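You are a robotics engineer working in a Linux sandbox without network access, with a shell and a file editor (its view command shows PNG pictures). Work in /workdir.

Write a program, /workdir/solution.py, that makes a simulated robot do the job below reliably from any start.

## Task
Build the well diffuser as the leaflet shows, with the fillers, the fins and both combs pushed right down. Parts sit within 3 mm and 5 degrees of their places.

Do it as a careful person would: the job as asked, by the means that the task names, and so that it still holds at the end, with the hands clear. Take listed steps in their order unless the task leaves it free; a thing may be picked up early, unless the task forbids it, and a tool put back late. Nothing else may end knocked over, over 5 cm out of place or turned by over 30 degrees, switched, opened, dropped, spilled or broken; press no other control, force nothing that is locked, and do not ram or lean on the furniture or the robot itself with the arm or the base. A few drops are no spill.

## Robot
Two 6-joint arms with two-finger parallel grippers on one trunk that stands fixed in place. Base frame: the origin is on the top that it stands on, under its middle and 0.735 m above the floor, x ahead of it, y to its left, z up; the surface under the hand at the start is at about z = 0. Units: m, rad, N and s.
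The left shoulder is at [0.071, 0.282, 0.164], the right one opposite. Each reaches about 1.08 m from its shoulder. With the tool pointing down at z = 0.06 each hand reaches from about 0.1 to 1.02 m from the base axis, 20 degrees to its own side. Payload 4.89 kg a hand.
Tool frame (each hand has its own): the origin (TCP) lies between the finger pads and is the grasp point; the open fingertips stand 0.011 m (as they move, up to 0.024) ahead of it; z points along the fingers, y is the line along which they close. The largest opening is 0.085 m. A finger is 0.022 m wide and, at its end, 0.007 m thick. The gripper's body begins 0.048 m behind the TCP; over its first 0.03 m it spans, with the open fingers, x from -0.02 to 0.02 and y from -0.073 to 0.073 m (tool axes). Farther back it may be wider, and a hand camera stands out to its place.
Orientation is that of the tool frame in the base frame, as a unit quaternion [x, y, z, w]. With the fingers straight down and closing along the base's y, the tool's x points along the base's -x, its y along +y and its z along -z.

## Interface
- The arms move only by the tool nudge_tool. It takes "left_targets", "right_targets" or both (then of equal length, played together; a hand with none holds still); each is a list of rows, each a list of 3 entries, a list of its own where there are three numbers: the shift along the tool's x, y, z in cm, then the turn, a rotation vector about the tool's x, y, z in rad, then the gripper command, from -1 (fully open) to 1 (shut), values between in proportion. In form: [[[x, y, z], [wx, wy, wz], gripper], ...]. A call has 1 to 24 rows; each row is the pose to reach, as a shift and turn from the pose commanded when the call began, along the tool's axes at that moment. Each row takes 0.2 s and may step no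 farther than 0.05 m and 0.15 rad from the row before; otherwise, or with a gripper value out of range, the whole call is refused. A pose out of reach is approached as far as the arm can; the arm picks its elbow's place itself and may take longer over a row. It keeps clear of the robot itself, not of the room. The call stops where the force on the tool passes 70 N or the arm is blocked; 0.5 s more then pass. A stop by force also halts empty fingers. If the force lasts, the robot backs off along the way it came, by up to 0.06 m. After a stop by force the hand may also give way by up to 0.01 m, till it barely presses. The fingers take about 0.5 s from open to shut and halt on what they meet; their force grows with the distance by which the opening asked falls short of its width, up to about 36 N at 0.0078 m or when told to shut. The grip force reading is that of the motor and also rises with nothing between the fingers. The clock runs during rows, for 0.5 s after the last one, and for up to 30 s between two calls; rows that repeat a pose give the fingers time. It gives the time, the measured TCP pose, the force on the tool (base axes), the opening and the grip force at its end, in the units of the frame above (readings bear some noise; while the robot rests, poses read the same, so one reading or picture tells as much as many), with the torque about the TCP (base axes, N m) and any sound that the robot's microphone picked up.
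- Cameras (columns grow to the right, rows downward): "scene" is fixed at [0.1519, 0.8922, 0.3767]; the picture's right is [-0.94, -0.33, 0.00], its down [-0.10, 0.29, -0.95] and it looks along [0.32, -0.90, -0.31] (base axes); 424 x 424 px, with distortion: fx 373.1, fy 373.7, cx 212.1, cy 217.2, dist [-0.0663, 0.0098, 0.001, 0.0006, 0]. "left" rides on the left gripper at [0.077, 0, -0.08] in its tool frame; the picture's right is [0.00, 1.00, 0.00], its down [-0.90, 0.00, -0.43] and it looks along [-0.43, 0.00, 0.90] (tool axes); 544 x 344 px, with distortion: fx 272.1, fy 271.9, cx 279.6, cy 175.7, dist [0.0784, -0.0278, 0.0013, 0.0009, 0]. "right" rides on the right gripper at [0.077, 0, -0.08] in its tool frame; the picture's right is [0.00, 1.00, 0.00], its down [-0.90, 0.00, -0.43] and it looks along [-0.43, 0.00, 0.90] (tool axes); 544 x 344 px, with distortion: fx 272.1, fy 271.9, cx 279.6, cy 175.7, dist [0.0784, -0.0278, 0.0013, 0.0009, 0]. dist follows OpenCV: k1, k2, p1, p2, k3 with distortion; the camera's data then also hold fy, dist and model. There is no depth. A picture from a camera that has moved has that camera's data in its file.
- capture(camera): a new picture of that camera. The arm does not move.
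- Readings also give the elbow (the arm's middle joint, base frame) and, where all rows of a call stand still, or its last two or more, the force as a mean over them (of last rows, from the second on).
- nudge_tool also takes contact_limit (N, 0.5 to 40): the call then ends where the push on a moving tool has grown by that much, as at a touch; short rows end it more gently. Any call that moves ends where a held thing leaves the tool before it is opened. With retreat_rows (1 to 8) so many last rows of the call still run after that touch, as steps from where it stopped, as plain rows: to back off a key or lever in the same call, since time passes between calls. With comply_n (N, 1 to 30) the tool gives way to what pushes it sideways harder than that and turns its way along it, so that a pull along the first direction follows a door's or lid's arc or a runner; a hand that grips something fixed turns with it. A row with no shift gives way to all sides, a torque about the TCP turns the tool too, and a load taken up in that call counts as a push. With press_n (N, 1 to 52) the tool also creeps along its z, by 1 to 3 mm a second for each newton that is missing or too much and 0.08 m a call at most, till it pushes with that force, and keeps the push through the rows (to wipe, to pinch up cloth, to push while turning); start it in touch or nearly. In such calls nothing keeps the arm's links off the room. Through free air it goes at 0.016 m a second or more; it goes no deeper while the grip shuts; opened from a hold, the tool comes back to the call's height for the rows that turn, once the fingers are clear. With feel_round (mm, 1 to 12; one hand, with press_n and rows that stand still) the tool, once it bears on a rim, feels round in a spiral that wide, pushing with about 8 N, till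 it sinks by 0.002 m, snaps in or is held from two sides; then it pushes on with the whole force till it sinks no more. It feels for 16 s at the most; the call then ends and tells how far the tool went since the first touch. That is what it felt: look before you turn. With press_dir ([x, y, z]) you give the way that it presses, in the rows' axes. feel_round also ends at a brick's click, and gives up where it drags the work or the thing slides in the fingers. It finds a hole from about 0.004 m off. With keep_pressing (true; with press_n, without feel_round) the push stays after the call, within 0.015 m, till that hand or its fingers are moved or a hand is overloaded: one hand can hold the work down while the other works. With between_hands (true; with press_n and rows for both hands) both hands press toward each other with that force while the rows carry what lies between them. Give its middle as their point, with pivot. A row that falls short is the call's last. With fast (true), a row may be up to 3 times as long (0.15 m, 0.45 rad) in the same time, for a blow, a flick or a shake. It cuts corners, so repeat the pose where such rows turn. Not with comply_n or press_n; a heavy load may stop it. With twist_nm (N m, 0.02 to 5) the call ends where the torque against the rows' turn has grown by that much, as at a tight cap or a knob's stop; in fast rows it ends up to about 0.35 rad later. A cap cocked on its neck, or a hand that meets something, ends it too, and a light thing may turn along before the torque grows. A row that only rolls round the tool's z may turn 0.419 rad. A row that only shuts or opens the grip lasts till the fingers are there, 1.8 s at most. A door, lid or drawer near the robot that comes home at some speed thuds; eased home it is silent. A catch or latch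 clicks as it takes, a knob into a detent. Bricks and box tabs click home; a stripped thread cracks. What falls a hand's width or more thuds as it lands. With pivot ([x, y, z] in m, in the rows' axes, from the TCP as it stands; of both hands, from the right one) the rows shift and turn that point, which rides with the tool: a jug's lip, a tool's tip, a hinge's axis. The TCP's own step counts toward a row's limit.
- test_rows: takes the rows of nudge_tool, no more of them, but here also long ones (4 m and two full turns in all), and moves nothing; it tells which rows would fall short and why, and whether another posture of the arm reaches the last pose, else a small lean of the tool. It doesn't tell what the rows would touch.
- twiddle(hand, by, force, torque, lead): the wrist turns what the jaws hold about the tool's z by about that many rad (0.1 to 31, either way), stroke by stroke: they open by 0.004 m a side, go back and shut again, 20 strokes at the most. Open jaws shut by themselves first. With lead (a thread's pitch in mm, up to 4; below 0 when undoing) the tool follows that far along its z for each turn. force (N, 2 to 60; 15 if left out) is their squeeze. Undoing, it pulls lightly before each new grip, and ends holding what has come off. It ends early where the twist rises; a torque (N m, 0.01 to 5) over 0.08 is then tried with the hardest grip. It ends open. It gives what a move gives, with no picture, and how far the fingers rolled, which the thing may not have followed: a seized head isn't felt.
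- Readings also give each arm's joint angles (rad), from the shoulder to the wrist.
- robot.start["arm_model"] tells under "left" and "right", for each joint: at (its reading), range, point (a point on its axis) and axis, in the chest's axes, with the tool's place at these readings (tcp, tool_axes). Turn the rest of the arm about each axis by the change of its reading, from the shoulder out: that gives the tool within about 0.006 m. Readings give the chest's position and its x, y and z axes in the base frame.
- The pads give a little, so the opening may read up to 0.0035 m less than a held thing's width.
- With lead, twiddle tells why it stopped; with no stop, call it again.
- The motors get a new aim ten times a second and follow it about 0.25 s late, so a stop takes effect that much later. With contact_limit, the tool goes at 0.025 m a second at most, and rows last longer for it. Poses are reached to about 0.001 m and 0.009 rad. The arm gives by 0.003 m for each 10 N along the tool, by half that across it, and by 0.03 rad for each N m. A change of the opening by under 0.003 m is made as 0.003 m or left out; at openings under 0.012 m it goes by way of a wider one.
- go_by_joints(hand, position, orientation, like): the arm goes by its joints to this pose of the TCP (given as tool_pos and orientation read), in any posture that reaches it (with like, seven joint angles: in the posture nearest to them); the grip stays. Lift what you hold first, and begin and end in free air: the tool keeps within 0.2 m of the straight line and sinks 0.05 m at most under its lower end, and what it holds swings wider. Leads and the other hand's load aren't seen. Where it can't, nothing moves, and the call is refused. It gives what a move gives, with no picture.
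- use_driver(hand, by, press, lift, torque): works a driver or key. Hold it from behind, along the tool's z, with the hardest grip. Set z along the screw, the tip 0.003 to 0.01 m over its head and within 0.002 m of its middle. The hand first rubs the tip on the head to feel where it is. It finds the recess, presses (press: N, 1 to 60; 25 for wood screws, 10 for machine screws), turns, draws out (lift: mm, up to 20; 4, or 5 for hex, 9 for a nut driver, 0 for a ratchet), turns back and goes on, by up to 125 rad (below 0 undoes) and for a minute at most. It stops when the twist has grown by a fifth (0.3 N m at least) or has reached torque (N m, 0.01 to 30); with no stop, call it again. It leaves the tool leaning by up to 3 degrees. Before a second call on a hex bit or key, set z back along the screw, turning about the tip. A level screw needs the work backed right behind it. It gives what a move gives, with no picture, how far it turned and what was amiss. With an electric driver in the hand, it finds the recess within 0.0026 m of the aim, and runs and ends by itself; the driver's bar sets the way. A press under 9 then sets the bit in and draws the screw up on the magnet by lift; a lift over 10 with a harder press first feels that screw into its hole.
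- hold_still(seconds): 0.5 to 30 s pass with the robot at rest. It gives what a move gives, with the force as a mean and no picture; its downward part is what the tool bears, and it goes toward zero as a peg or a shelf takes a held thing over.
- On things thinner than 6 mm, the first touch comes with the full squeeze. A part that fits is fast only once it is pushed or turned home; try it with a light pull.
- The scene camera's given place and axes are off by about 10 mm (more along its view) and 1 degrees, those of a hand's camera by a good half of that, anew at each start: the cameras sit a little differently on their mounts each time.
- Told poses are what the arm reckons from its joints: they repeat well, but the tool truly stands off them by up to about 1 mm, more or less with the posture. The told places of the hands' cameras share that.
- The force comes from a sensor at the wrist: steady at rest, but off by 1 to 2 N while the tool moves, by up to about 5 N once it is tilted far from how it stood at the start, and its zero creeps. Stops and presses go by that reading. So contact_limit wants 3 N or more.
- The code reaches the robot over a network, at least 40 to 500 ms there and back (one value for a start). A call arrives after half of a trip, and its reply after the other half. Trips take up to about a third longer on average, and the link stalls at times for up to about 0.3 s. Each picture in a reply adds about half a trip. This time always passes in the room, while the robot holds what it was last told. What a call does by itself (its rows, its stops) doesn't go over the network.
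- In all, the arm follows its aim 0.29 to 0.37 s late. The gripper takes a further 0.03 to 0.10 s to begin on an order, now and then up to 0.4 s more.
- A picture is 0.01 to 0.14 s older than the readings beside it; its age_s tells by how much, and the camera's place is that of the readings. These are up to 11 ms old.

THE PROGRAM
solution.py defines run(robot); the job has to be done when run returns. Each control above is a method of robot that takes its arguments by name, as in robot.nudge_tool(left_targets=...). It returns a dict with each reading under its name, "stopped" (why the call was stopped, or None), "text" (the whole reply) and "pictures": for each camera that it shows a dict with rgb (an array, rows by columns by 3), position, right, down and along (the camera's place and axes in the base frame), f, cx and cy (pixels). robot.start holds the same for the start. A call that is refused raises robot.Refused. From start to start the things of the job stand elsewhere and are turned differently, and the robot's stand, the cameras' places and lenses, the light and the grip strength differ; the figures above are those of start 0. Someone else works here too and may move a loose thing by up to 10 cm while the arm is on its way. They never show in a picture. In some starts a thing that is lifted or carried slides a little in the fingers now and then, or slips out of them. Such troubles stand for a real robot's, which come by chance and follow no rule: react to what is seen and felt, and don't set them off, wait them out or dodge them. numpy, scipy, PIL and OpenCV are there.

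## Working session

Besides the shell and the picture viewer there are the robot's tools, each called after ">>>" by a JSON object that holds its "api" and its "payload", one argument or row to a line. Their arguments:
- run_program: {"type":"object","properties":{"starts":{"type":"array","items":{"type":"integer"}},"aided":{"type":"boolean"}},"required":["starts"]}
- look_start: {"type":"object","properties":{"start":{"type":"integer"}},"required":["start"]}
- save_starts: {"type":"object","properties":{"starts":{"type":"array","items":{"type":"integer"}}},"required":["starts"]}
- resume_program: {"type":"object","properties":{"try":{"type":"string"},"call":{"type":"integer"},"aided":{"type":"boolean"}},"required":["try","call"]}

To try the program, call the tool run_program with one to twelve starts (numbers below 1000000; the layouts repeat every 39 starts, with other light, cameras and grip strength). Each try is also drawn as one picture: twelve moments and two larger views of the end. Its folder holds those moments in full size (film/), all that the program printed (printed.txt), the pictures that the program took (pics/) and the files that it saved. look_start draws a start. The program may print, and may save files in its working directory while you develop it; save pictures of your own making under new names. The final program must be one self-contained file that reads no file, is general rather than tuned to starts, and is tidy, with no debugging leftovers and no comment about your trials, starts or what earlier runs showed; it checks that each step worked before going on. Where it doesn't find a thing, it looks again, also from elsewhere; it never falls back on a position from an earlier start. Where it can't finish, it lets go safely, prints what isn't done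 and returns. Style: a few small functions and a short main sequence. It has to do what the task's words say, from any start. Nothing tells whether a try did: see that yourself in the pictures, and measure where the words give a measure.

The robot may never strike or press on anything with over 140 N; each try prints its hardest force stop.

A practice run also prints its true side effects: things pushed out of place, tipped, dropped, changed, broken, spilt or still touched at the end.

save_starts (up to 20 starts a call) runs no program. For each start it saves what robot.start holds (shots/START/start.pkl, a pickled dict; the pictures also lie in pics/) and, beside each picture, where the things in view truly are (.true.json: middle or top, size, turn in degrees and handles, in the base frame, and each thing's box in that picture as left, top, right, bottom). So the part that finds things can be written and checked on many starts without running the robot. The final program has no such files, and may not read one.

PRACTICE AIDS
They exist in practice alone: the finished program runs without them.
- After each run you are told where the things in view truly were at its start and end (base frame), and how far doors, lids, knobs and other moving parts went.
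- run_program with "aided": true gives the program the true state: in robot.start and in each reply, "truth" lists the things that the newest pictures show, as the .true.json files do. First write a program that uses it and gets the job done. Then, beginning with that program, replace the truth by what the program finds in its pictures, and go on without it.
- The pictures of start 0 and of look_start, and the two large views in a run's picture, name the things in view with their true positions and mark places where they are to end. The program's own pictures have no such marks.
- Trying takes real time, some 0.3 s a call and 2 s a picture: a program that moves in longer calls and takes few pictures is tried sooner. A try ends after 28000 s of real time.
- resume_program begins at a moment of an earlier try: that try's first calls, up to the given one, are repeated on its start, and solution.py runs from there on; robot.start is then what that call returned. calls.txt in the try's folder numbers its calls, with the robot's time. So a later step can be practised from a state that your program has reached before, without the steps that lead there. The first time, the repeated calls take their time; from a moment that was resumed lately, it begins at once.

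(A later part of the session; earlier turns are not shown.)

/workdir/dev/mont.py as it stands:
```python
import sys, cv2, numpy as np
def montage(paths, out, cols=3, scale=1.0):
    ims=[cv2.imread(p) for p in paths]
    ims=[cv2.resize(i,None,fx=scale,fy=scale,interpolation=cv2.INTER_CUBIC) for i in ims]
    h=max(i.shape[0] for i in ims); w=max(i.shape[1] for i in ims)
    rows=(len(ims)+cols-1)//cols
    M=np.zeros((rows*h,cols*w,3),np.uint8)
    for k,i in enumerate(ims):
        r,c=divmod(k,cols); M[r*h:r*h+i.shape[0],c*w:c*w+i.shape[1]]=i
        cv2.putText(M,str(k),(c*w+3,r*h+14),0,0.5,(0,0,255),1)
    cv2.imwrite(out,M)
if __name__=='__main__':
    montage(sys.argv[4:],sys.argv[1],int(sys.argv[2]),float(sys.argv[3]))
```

View /workdir/dev/m.png

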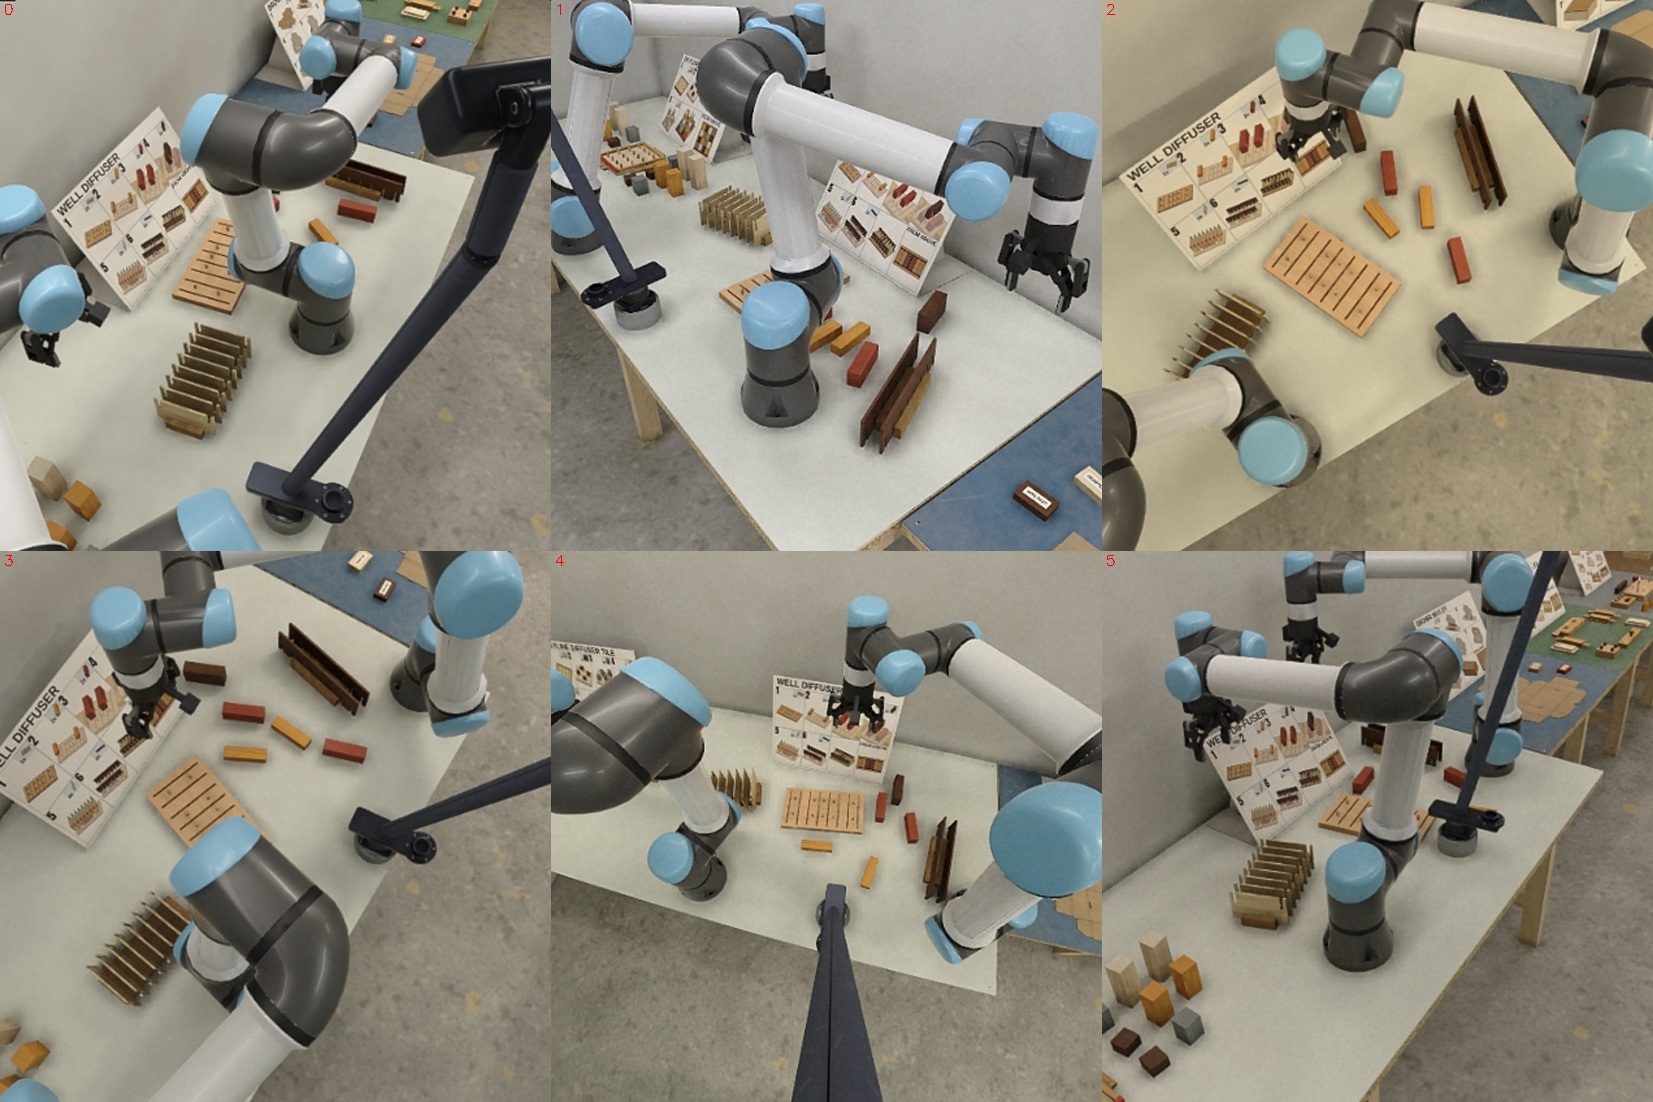

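```bash
cd /workdir; python3 - <<'E'
import json
for s in range(39):
    for c in ['scene','left','right']:
        for t in json.load(open(f'/workdir/shots/{s}/pics/000_{c}.true.json'))['things']:
            if t['name'] in('leaflet','slotted fin holder'): print(s,c,t)
E
cat > solution.py <<'E'
import numpy as np
from scipy.spatial.transform import Rotation as Rot

def down(yaw=0.0, pitch=0.0):
    return (Rot.from_euler('z', yaw) * Rot.from_euler('y', pitch) * Rot.from_quat([0,1,0,0])).as_matrix()

class Arm:
    def __init__(s, robot, side):
        s.r, s.side = robot, side
        s.last = robot.start
        s.p = np.array(s.last[side+'_tool_pos']); s.R = Rot.from_quat(s.last[side+'_orientation']).as_matrix()
        s.g = -1.0
    def go(s, p, R=None, g=None, step=0.04, **kw):
        R = s.R if R is None else R
        g = s.g if g is None else g
        p = np.array(p, float)
        d = s.R.T @ (p - s.p); w = Rot.from_matrix(s.R.T @ R).as_rotvec()
        n = int(max(1, np.ceil(np.linalg.norm(d)/step), np.ceil(np.linalg.norm(w)/0.14)))
        assert n <= 24
        rows = [[list(d*100*k/n), list(w*k/n), g] for k in range(1, n+1)]
        s.last = s.r.nudge_tool(**{s.side+'_targets': rows}, **kw)
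        s.p, s.R, s.g = p, R, g
        print(s.side, 'cmd', p.round(4), 'got', s.last[s.side+'_tool_pos'], s.last['stopped'], list(s.last['pictures']))
        return s.last

def run(robot):
    print(dir(robot))
    L, R = Arm(robot,'left'), Arm(robot,'right')
    r = R.go([0.40,-0.2,0.35], down())
    print(r['text'])
    for y in (-0.14,-0.04,0.06, 0.14):
        R.go([0.47,y,0.25], down(0,-0.45))
        r = robot.capture(camera='right')
    print(r['text'])
    for y in (0.12,0.0,-0.12):
        R.go([0.47,y,0.14], down(0,-0.45))
        r = robot.capture(camera='right')
    R.go([0.30,0.0,0.14], down(0,0.3)); robot.capture(camera='right')
    R.go([0.26,0.0,0.10], down(0,0.0)); robot.capture(camera='right')
    R.go([0.30,-0.25,0.25], down(0,0.3)); robot.capture(camera='right')
    R.go([0.36,-0.40,0.2], down(-1.57-0.37,0.0)); robot.capture(camera='right')
    R.go([0.36,-0.40,0.13], down(-1.57-0.37,-0.3)); robot.capture(camera='right')
    L.go([0.30,0.33,0.2], down(0,0.3)); robot.capture(camera='left')
    L.go([0.29,0.25,0.14], down(1.47,0.0)); robot.capture(camera='left')
    L.go([0.29,0.18,0.12], down(1.47,-0.4)); robot.capture(camera='left')
E
```

```text
2 scene {'name': 'leaflet', 'centre': [0.556, 0.0, 0.133], 'size': [0.42, 0.193, 0.265], 'yaw': -99.0, 'tilt': 0, 'foot_top_z': [0.0, 0.265], 'box': [230, 81, 351, 170]}
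2 left {'name': 'leaflet', 'centre': [0.556, 0.0, 0.133], 'size': [0.42, 0.193, 0.265], 'yaw': -99.0, 'tilt': 0, 'foot_top_z': [0.0, 0.265], 'box': [-5, 216, 243, 357]}
2 right {'name': 'leaflet', 'centre': [0.556, 0.0, 0.133], 'size': [0.42, 0.193, 0.265], 'yaw': -99.0, 'tilt': 0, 'foot_top_z': [0.0, 0.265], 'box': [10, 64, 529, 353]}
4 scene {'name': 'leaflet', 'centre': [0.55, -0.078, 0.133], 'size': [0.42, 0.193, 0.265], 'yaw': -98.0, 'tilt': 0, 'foot_top_z': [0.0, 0.265], 'box': [205, 126, 351, 249]}
4 left {'name': 'leaflet', 'centre': [0.55, -0.078, 0.133], 'size': [0.42, 0.193, 0.265], 'yaw': -98.0, 'tilt': 0, 'foot_top_z': [0.0, 0.265], 'box': [-4, -4, 45, 136]}
4 right {'name': 'leaflet', 'centre': [0.55, -0.078, 0.133], 'size': [0.42, 0.193, 0.265], 'yaw': -98.0, 'tilt': 0, 'foot_top_z': [0.0, 0.265], 'box': [-4, -5, 565, 299]}
5 scene {'name': 'leaflet', 'centre': [0.667, 0.054, 0.133], 'size': [0.42, 0.193, 0.265], 'yaw': -97.0, 'tilt': 0, 'foot_top_z': [0.0, 0.265], 'box': [196, 101, 302, 188]}
5 scene {'name': 'slotted fin holder', 'centre': [0.468, 0.365, 0.013], 'size': [0.23, 0.08, 0.026], 'yaw': -98.0, 'tilt': 0, 'foot_top_z': [0.0, 0.026], 'box': [134, 168, 186, 199]}
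5 left {'name': 'leaflet', 'centre': [0.667, 0.054, 0.133], 'size': [0.42, 0.193, 0.265], 'yaw': -97.0, 'tilt': 0, 'foot_top_z': [0.0, 0.265], 'box': [-5, 158, 171, 349]}
5 left {'name': 'slotted fin holder', 'centre': [0.468, 0.365, 0.013], 'size': [0.23, 0.08, 0.026], 'yaw': -98.0, 'tilt': 0, 'foot_top_z': [0.0, 0.026], 'box': [148, 7, 342, 121]}
5 right {'name': 'leaflet', 'centre': [0.667, 0.054, 0.133], 'size': [0.42, 0.193, 0.265], 'yaw': -97.0, 'tilt': 0, 'foot_top_z': [0.0, 0.265], 'box': [170, 103, 565, 357]}
5 right {'name': 'slotted fin holder', 'centre': [0.468, 0.365, 0.013], 'size': [0.23, 0.08, 0.026], 'yaw': -98.0, 'tilt': 0, 'foot_top_z': [0.0, 0.026]}
8 scene {'name': 'leaflet', 'centre': [0.594, 0.012, 0.133], 'size': [0.42, 0.193, 0.265], 'yaw': -94.0, 'tilt': 0, 'foot_top_z': [0.0, 0.265], 'box': [58, 108, 162, 250]}
8 left {'name': 'leaflet', 'centre': [0.594, 0.012, 0.133], 'size': [0.42, 0.193, 0.265], 'yaw': -94.0, 'tilt': 0, 'foot_top_z': [0.0, 0.265], 'box': [-4, 76, 156, 332]}
8 right {'name': 'leaflet', 'centre': [0.594, 0.012, 0.133], 'size': [0.42, 0.193, 0.265], 'yaw': -94.0, 'tilt': 0, 'foot_top_z': [0.0, 0.265], 'box': [160, 57, 565, 357]}
9 scene {'name': 'leaflet', 'centre': [0.598, -0.096, 0.133], 'size': [0.42, 0.193, 0.265], 'yaw': -96.0, 'tilt': 0, 'foot_top_z': [0.0, 0.265], 'box': [38, 93, 175, 239]}
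9 scene {'name': 'slotted fin holder', 'centre': [0.422, 0.311, 0.013], 'size': [0.23, 0.08, 0.026], 'yaw': -71.0, 'tilt': 0, 'foot_top_z': [0.0, 0.026], 'box': [81, 342, 121, 374]}
9 left {'name': 'leaflet', 'centre': [0.598, -0.096, 0.133], 'size': [0.42, 0.193, 0.265], 'yaw': -96.0, 'tilt': 0, 'foot_top_z': [0.0, 0.265], 'box': [-5, 82, 168, 352]}
9 left {'name': 'slotted fin holder', 'centre': [0.422, 0.311, 0.013], 'size': [0.23, 0.08, 0.026], 'yaw': -71.0, 'tilt': 0, 'foot_top_z': [0.0, 0.026], 'box': [197, -1, 404, 79]}
9 right {'name': 'leaflet', 'centre': [0.598, -0.096, 0.133], 'size': [0.42, 0.193, 0.265], 'yaw': -96.0, 'tilt': 0, 'foot_top_z': [0.0, 0.265], 'box': [-5, 53, 565, 357]}
9 right {'name': 'slotted fin holder', 'centre': [0.422, 0.311, 0.013], 'size': [0.23, 0.08, 0.026], 'yaw': -71.0, 'tilt': 0, 'foot_top_z': [0.0, 0.026]}
11 scene {'name': 'leaflet', 'centre': [0.596, -0.194, 0.133], 'size': [0.42, 0.193, 0.265], 'yaw': -95.0, 'tilt': 0, 'foot_top_z': [0.0, 0.265], 'box': [242, 110, 381, 276]}
11 left {'name': 'leaflet', 'centre': [0.596, -0.194, 0.133], 'size': [0.42, 0.193, 0.265], 'yaw': -95.0, 'tilt': 0, 'foot_top_z': [0.0, 0.265], 'box': [-5, 72, 188, 353]}
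11 right {'name': 'leaflet', 'centre': [0.596, -0.194, 0.133], 'size': [0.42, 0.193, 0.265], 'yaw': -95.0, 'tilt': 0, 'foot_top_z': [0.0, 0.265], 'box': [248, -3, 565, 261]}
14 scene {'name': 'leaflet', 'centre': [0.659, -0.023, 0.133], 'size': [0.42, 0.193, 0.265], 'yaw': -95.0, 'tilt': 0, 'foot_top_z': [0.0, 0.265], 'box': [58, 140, 167, 249]}
14 left {'name': 'leaflet', 'centre': [0.659, -0.023, 0.133], 'size': [0.42, 0.193, 0.265], 'yaw': -95.0, 'tilt': 0, 'foot_top_z': [0.0, 0.265], 'box': [-5, 99, 199, 357]}
14 right {'name': 'leaflet', 'centre': [0.659, -0.023, 0.133], 'size': [0.42, 0.193, 0.265], 'yaw': -95.0, 'tilt': 0, 'foot_top_z': [0.0, 0.265], 'box': [135, 75, 565, 357]}
17 scene {'name': 'leaflet', 'centre': [0.587, 0.014, 0.133], 'size': [0.42, 0.193, 0.265], 'yaw': -87.0, 'tilt': 0, 'foot_top_z': [0.0, 0.265], 'box': [242, 118, 373, 253]}
17 left {'name': 'leaflet', 'centre': [0.587, 0.014, 0.133], 'size': [0.42, 0.193, 0.265], 'yaw': -87.0, 'tilt': 0, 'foot_top_z': [0.0, 0.265], 'box': [-4, 72, 297, 321]}
17 right {'name': 'leaflet', 'centre': [0.587, 0.014, 0.133], 'size': [0.42, 0.193, 0.265], 'yaw': -87.0, 'tilt': 0, 'foot_top_z': [0.0, 0.265], 'box': [284, 74, 565, 357]}
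26 scene {'name': 'leaflet', 'centre': [0.517, 0.004, 0.133], 'size': [0.42, 0.193, 0.265], 'yaw': -96.0, 'tilt': 0, 'foot_top_z': [0.0, 0.265], 'box': [77, 117, 194, 229]}
26 scene {'name': 'slotted fin holder', 'centre': [0.311, 0.355, 0.013], 'size': [0.23, 0.08, 0.026], 'yaw': -76.0, 'tilt': 0, 'foot_top_z': [0.0, 0.026], 'box': [106, 278, 136, 292]}
26 left {'name': 'leaflet', 'centre': [0.517, 0.004, 0.133], 'size': [0.42, 0.193, 0.265], 'yaw': -96.0, 'tilt': 0, 'foot_top_z': [0.0, 0.265], 'box': [-5, 57, 231, 336]}
26 left {'name': 'slotted fin holder', 'centre': [0.311, 0.355, 0.013], 'size': [0.23, 0.08, 0.026], 'yaw': -76.0, 'tilt': 0, 'foot_top_z': [0.0, 0.026], 'box': [240, 0, 349, 30]}
26 right {'name': 'leaflet', 'centre': [0.517, 0.004, 0.133], 'size': [0.42, 0.193, 0.265], 'yaw': -96.0, 'tilt': 0, 'foot_top_z': [0.0, 0.265], 'box': [125, 51, 565, 311]}
26 right {'name': 'slotted fin holder', 'centre': [0.311, 0.355, 0.013], 'size': [0.23, 0.08, 0.026], 'yaw': -76.0, 'tilt': 0, 'foot_top_z': [0.0, 0.026], 'box': [532, -5, 565, 35]}
27 scene {'name': 'leaflet', 'centre': [0.539, 0.118, 0.133], 'size': [0.42, 0.193, 0.265], 'yaw': -90.0, 'tilt': 0, 'foot_top_z': [0.0, 0.265], 'box': [86, 153, 197, 250]}
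27 left {'name': 'leaflet', 'centre': [0.539, 0.118, 0.133], 'size': [0.42, 0.193, 0.265], 'yaw': -90.0, 'tilt': 0, 'foot_top_z': [0.0, 0.265], 'box': [-3, 60, 143, 240]}
27 right {'name': 'leaflet', 'centre': [0.539, 0.118, 0.133], 'size': [0.42, 0.193, 0.265], 'yaw': -90.0, 'tilt': 0, 'foot_top_z': [0.0, 0.265], 'box': [87, 80, 565, 357]}
29 scene {'name': 'leaflet', 'centre': [0.598, 0.019, 0.133], 'size': [0.42, 0.193, 0.265], 'yaw': -93.0, 'tilt': 0, 'foot_top_z': [0.0, 0.265], 'box': [94, 141, 200, 267]}
29 left {'name': 'leaflet', 'centre': [0.598, 0.019, 0.133], 'size': [0.42, 0.193, 0.265], 'yaw': -93.0, 'tilt': 0, 'foot_top_z': [0.0, 0.265], 'box': [-4, 51, 117, 200]}
29 right {'name': 'leaflet', 'centre': [0.598, 0.019, 0.133], 'size': [0.42, 0.193, 0.265], 'yaw': -93.0, 'tilt': 0, 'foot_top_z': [0.0, 0.265], 'box': [166, 56, 565, 352]}
35 scene {'name': 'leaflet', 'centre': [0.51, 0.136, 0.133], 'size': [0.42, 0.193, 0.265], 'yaw': -96.0, 'tilt': 0, 'foot_top_z': [0.0, 0.265], 'box': [85, 118, 208, 264]}
35 left {'name': 'leaflet', 'centre': [0.51, 0.136, 0.133], 'size': [0.42, 0.193, 0.265], 'yaw': -96.0, 'tilt': 0, 'foot_top_z': [0.0, 0.265], 'box': [-5, 17, 281, 357]}
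35 right {'name': 'leaflet', 'centre': [0.51, 0.136, 0.133], 'size': [0.42, 0.193, 0.265], 'yaw': -96.0, 'tilt': 0, 'foot_top_z': [0.0, 0.265], 'box': [258, 39, 565, 357]}
38 scene {'name': 'leaflet', 'centre': [0.615, 0.055, 0.133], 'size': [0.42, 0.193, 0.265], 'yaw': -92.0, 'tilt': 0, 'foot_top_z': [0.0, 0.265], 'box': [193, 108, 312, 216]}
38 left {'name': 'leaflet', 'centre': [0.615, 0.055, 0.133], 'size': [0.42, 0.193, 0.265], 'yaw': -92.0, 'tilt': 0, 'foot_top_z': [0.0, 0.265], 'box': [-5, 159, 193, 357]}
38 right {'name': 'leaflet', 'centre': [0.615, 0.055, 0.133], 'size': [0.42, 0.193, 0.265], 'yaw': -92.0, 'tilt': 0, 'foot_top_z': [0.0, 0.265], 'box': [53, 62, 565, 357]}
```

>>> {"api": "run_program", "payload": {
  "starts": [7],
  "aided": true
}}

```text
start 7: the program ran to its end; ended at 36 s after 31 calls; force stops 0; side effects: none; picture: runs/005_start7/film.png
truly, at the start (base frame, m): grooved backboard middle [0.291, -0.005, 0.016], turned 94.0 degrees; low well filler middle [0.134, -0.13, 0.012], turned -73.0 degrees; low well filler middle [0.226, -0.256, 0.012], turned -105.0 degrees; middling well filler middle [0.257, -0.333, 0.018], turned 91.0 degrees; middling well filler middle [0.475, -0.303, 0.018], turned 176.0 degrees; high well filler middle [0.365, -0.231, 0.024], turned -82.0 degrees; plywood fin middle [0.3, 0.429, 0.045], turned -6.0 degrees; plywood fin middle [0.297, 0.401, 0.045], turned -6.0 degrees; plywood fin middle [0.295, 0.374, 0.045], turned -6.0 degrees; plywood fin middle [0.292, 0.346, 0.045], turned -6.0 degrees; plywood fin middle [0.289, 0.318, 0.045], turned -6.0 degrees; plywood fin middle [0.287, 0.29, 0.045], turned -6.0 degrees; plywood fin middle [0.284, 0.262, 0.045], turned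 -6.0 degrees; plywood fin middle [0.281, 0.234, 0.045], turned -6.0 degrees; walnut comb middle [0.368, -0.425, 0.04], turned -21.0 degrees; walnut comb middle [0.355, -0.458, 0.04], turned -21.0 degrees
truly, at the end (base frame, m): grooved backboard middle [0.291, -0.005, 0.016], turned 94.0 degrees; low well filler middle [0.134, -0.13, 0.012], turned -73.0 degrees; low well filler middle [0.226, -0.256, 0.012], turned -105.0 degrees; middling well filler middle [0.257, -0.333, 0.018], turned 91.0 degrees; middling well filler middle [0.475, -0.303, 0.018], turned 176.0 degrees; high well filler middle [0.365, -0.231, 0.024], turned -82.0 degrees; plywood fin middle [0.3, 0.429, 0.045], turned -6.0 degrees; plywood fin middle [0.297, 0.401, 0.045], turned -6.0 degrees; plywood fin middle [0.295, 0.374, 0.045], turned -6.0 degrees; plywood fin middle [0.292, 0.346, 0.045], turned -6.0 degrees; plywood fin middle [0.289, 0.318, 0.045], turned -6.0 degrees; plywood fin middle [0.287, 0.29, 0.045], turned -6.0 degrees; plywood fin middle [0.284, 0.262, 0.045], turned -6.0 degrees; plywood fin middle [0.281, 0.234, 0.045], turned -6.0 degrees; walnut comb middle [0.368, -0.425, 0.04], turned -21.0 degrees; walnut comb middle [0.355, -0.458, 0.04], turned -21.0 degrees
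['Refused', '__class__', '__delattr__', '__dict__', '__dir__', '__doc__', '__eq__', '__firstlineno__', '__format__', '__ge__', '__getattr__', '__getattribute__', '__getstate__', '__gt__', '__hash__', '__init__', '__init_subclass__', '__le__', '__lt__', '__module__', '__ne__', '__new__', '__reduce__', '__reduce_ex__', '__repr__', '__setattr__', '__sizeof__', '__static_attributes__', '__str__', '__subclasshook__', '__weakref__', '_answer', '_n', 'start']
right cmd [ 0.4  -0.2   0.35] got [0.3997, -0.2002, 0.3495] None []
time: 1.8
left_tool_pos: [0.5537, 0.269, 0.3364]
left_orientation: [0.0, 1.0, -0.001, 0.001]
left_ft_force: [0.0, -0.2, 0.3]
left_torque: [0.02, -0.01, 0.0]
left_grip_width: 0.0851
left_grasp_force: 0.0
left_joint angles: [0.033, 0.014, 0.0, 1.583, 1.599, 1.569, 0.033]
left_elbow: [0.066, 0.4129, 0.589]
right_tool_pos: [0.3997, -0.2002, 0.3495]
right_orientation: [0.0, 1.0, 0.0, 0.002]
right_ft_force: [-0.7, -0.2, -0.4]
right_torque: [0.05, -0.07, 0.0]
right_grip_width: 0.0851
right_grasp_force: 0.0
right_joint angles: [0.237, -0.264, 0.0, 1.791, 1.531, 1.573, 0.237]
right_elbow: [-0.0489, -0.4391, 0.5741]
right joints allow a turn about the tool's z of: [2.793, -3.142]
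chest position: [0.0001, 0.0, 0.1641]
chest axes: [[1.0, -0.0001, 0.0], [0.0001, 1.0, 0.0], [0.0, 0.0, 1.0]]
right cmd [ 0.47 -0.14  0.25] got [0.4697, -0.1396, 0.2506] None []
right cmd [ 0.47 -0.04  0.25] got [0.4693, -0.0397, 0.2498] None []
right cmd [0.47 0.06 0.25] got [0.4694, 0.061, 0.2501] None []
right cmd [0.47 0.14 0.25] got [0.4691, 0.1402, 0.2498] None []
taken
right cmd [0.47 0.12 0.14] got [0.4693, 0.1201, 0.1404] None []
right cmd [0.47 0.   0.14] got [0.4702, -0.0002, 0.1399] None []
right cmd [ 0.47 -0.12  0.14] got [0.4699, -0.12, 0.1399] None []
right cmd [0.3  0.   0.14] got [0.2996, 0.0002, 0.1405] None []
right cmd [0.26 0.   0.1 ] got [0.2599, -0.0, 0.1005] None []
right cmd [ 0.3  -0.25  0.25] got [0.3, -0.2498, 0.2503] None []
right cmd [ 0.36 -0.4   0.2 ] got [0.36, -0.3999, 0.2006] None []
right cmd [ 0.36 -0.4   0.13] got [0.3603, -0.3996, 0.1301] None []
left cmd [0.3  0.33 0.2 ] got [0.2997, 0.3302, 0.1997] None []
left cmd [0.29 0.25 0.14] got [0.29, 0.2499, 0.1406] None []
left cmd [0.29 0.18 0.12] got [0.2894, 0.1801, 0.1206] None []
```

```bash
cd /workdir; ls runs/005_start7 runs/005_start7/pics; cat runs/005_start7/calls.txt; python3 dev/mont.py dev/m.png 2 1.7 $(ls runs/005_start7/pics/*right.png | head -8 | tail -7 | head -4); python3 dev/mont.py dev/m2.png 2 1.7 $(ls runs/005_start7/pics/*right.png | head -9 | tail -4)
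```

```text
runs/005_start7:
calls.txt
film
film.png
pics
printed.txt
solution.py

runs/005_start7/pics:
000_left.json
000_left.png
000_right.json
000_right.png
000_scene.json
000_scene.png
003_right.json
003_right.png
006_right.json
006_right.png
008_right.json
008_right.png
010_right.json
010_right.png
013_right.json
013_right.png
015_right.json
015_right.png
017_right.json
017_right.png
020_right.json
020_right.png
022_right.json
022_right.png
024_right.json
024_right.png
027_right.json
027_right.png
029_right.json
029_right.png
031_left.json
031_left.png
034_left.json
034_left.png
036_left.json
036_left.png
1 1.8 s nudge_tool
2 3.4 s nudge_tool
3 3.7 s capture
4 5.3 s nudge_tool
5 5.5 s capture
6 7.1 s nudge_tool
7 7.3 s capture
8 8.9 s nudge_tool
9 9.1 s capture
10 10.7 s nudge_tool
11 11.0 s capture
12 12.6 s nudge_tool
13 12.8 s capture
14 14.4 s nudge_tool
15 14.6 s capture
16 16.9 s nudge_tool
17 17.1 s capture
18 18.7 s nudge_tool
19 19.0 s capture
20 21.6 s nudge_tool
21 21.9 s capture
22 25.7 s nudge_tool
23 25.9 s capture
24 27.5 s nudge_tool
25 27.7 s capture
26 30.3 s nudge_tool
27 30.6 s capture
28 33.8 s nudge_tool
29 34.1 s capture
30 35.7 s nudge_tool
31 36.0 s capture
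```

View /workdir/dev/m.png

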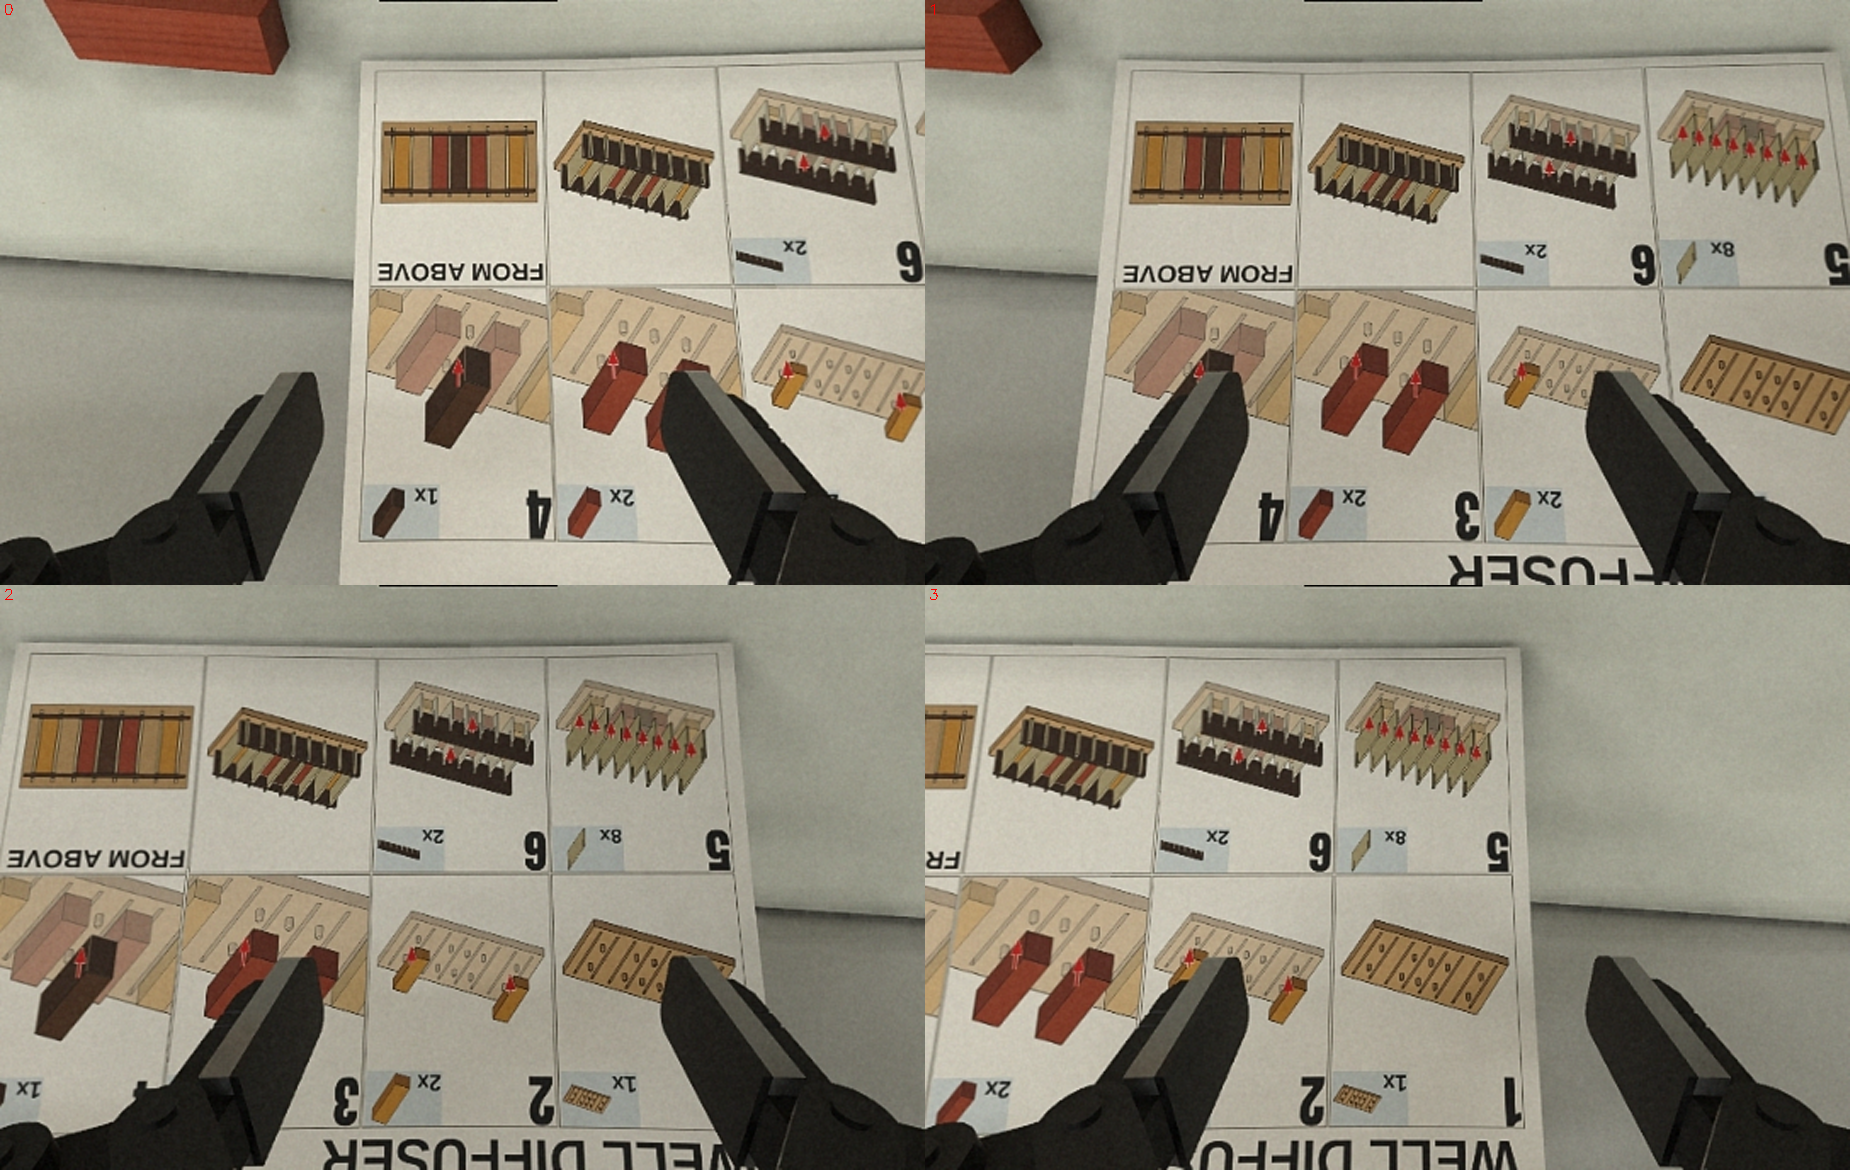

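View /workdir/dev/m2.png

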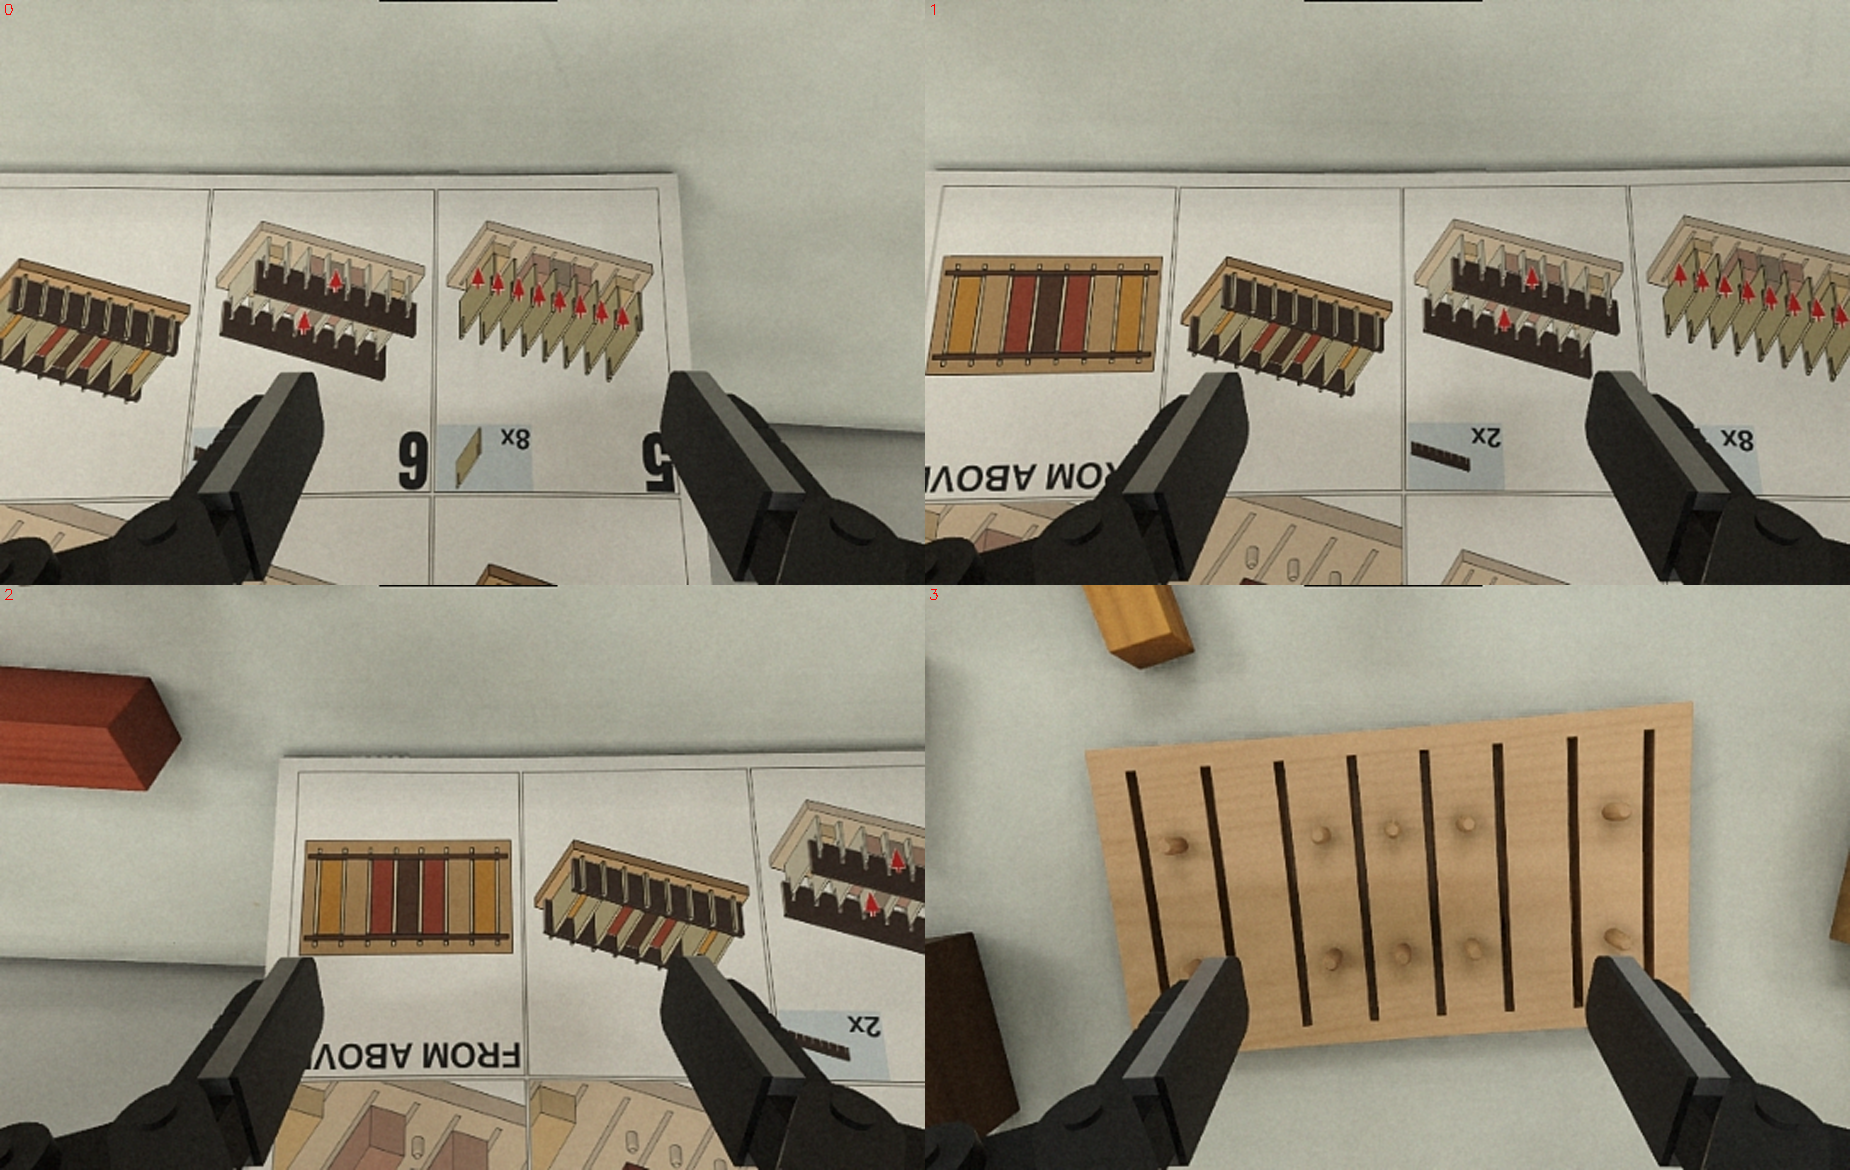

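View /workdir/runs/005_start7/film.png

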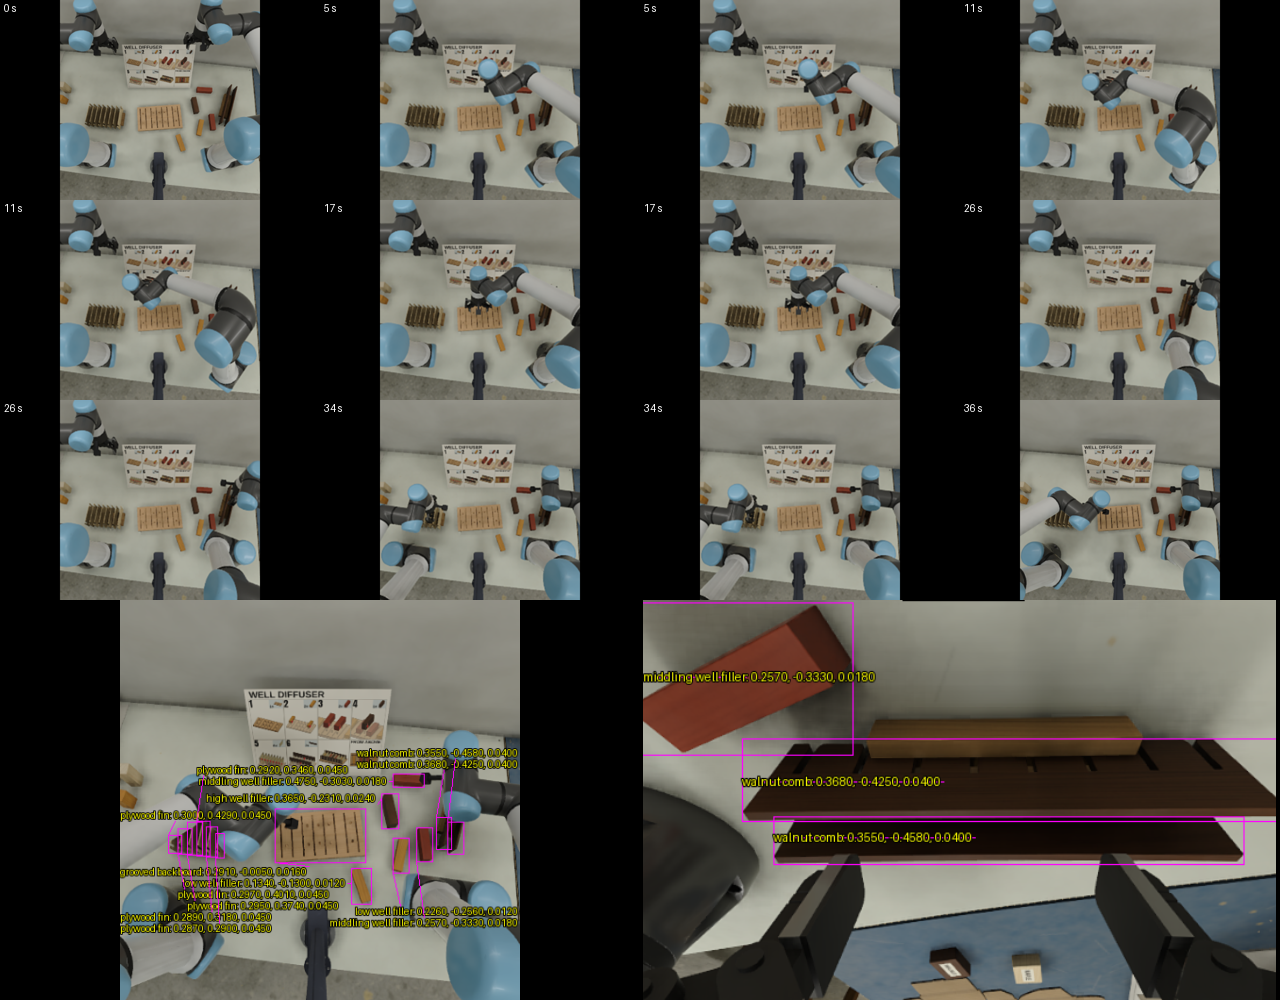

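```bash
cd /workdir; P=runs/005_start7/pics; python3 dev/mont.py dev/m.png 2 1.7 $P/022_right.png $P/024_right.png $P/027_right.png $P/029_right.png; python3 dev/mont.py dev/m2.png 2 1.7 $P/031_left.png $P/034_left.png $P/036_left.png; ls runs/005_start7/film; cat $P/036_left.json
```

```text
00_0s.png
01_5s.png
02_5s.png
03_11s.png
04_11s.png
05_17s.png
06_17s.png
07_26s.png
08_26s.png
09_34s.png
10_34s.png
11_36s.png
{"position": [0.279, 0.0775, 0.1646], "right": [-0.9947, 0.1025, -0.0013], "down": [0.0668, 0.6577, 0.7503], "along": [0.0777, 0.7463, -0.6611], "f": 272.1, "cx": 279.6, "cy": 175.7, "fy": 271.9, "dist": [0.0784, -0.0278, 0.0013, 0.0009, 0], "model": "radial", "age_s": 0.015}
```

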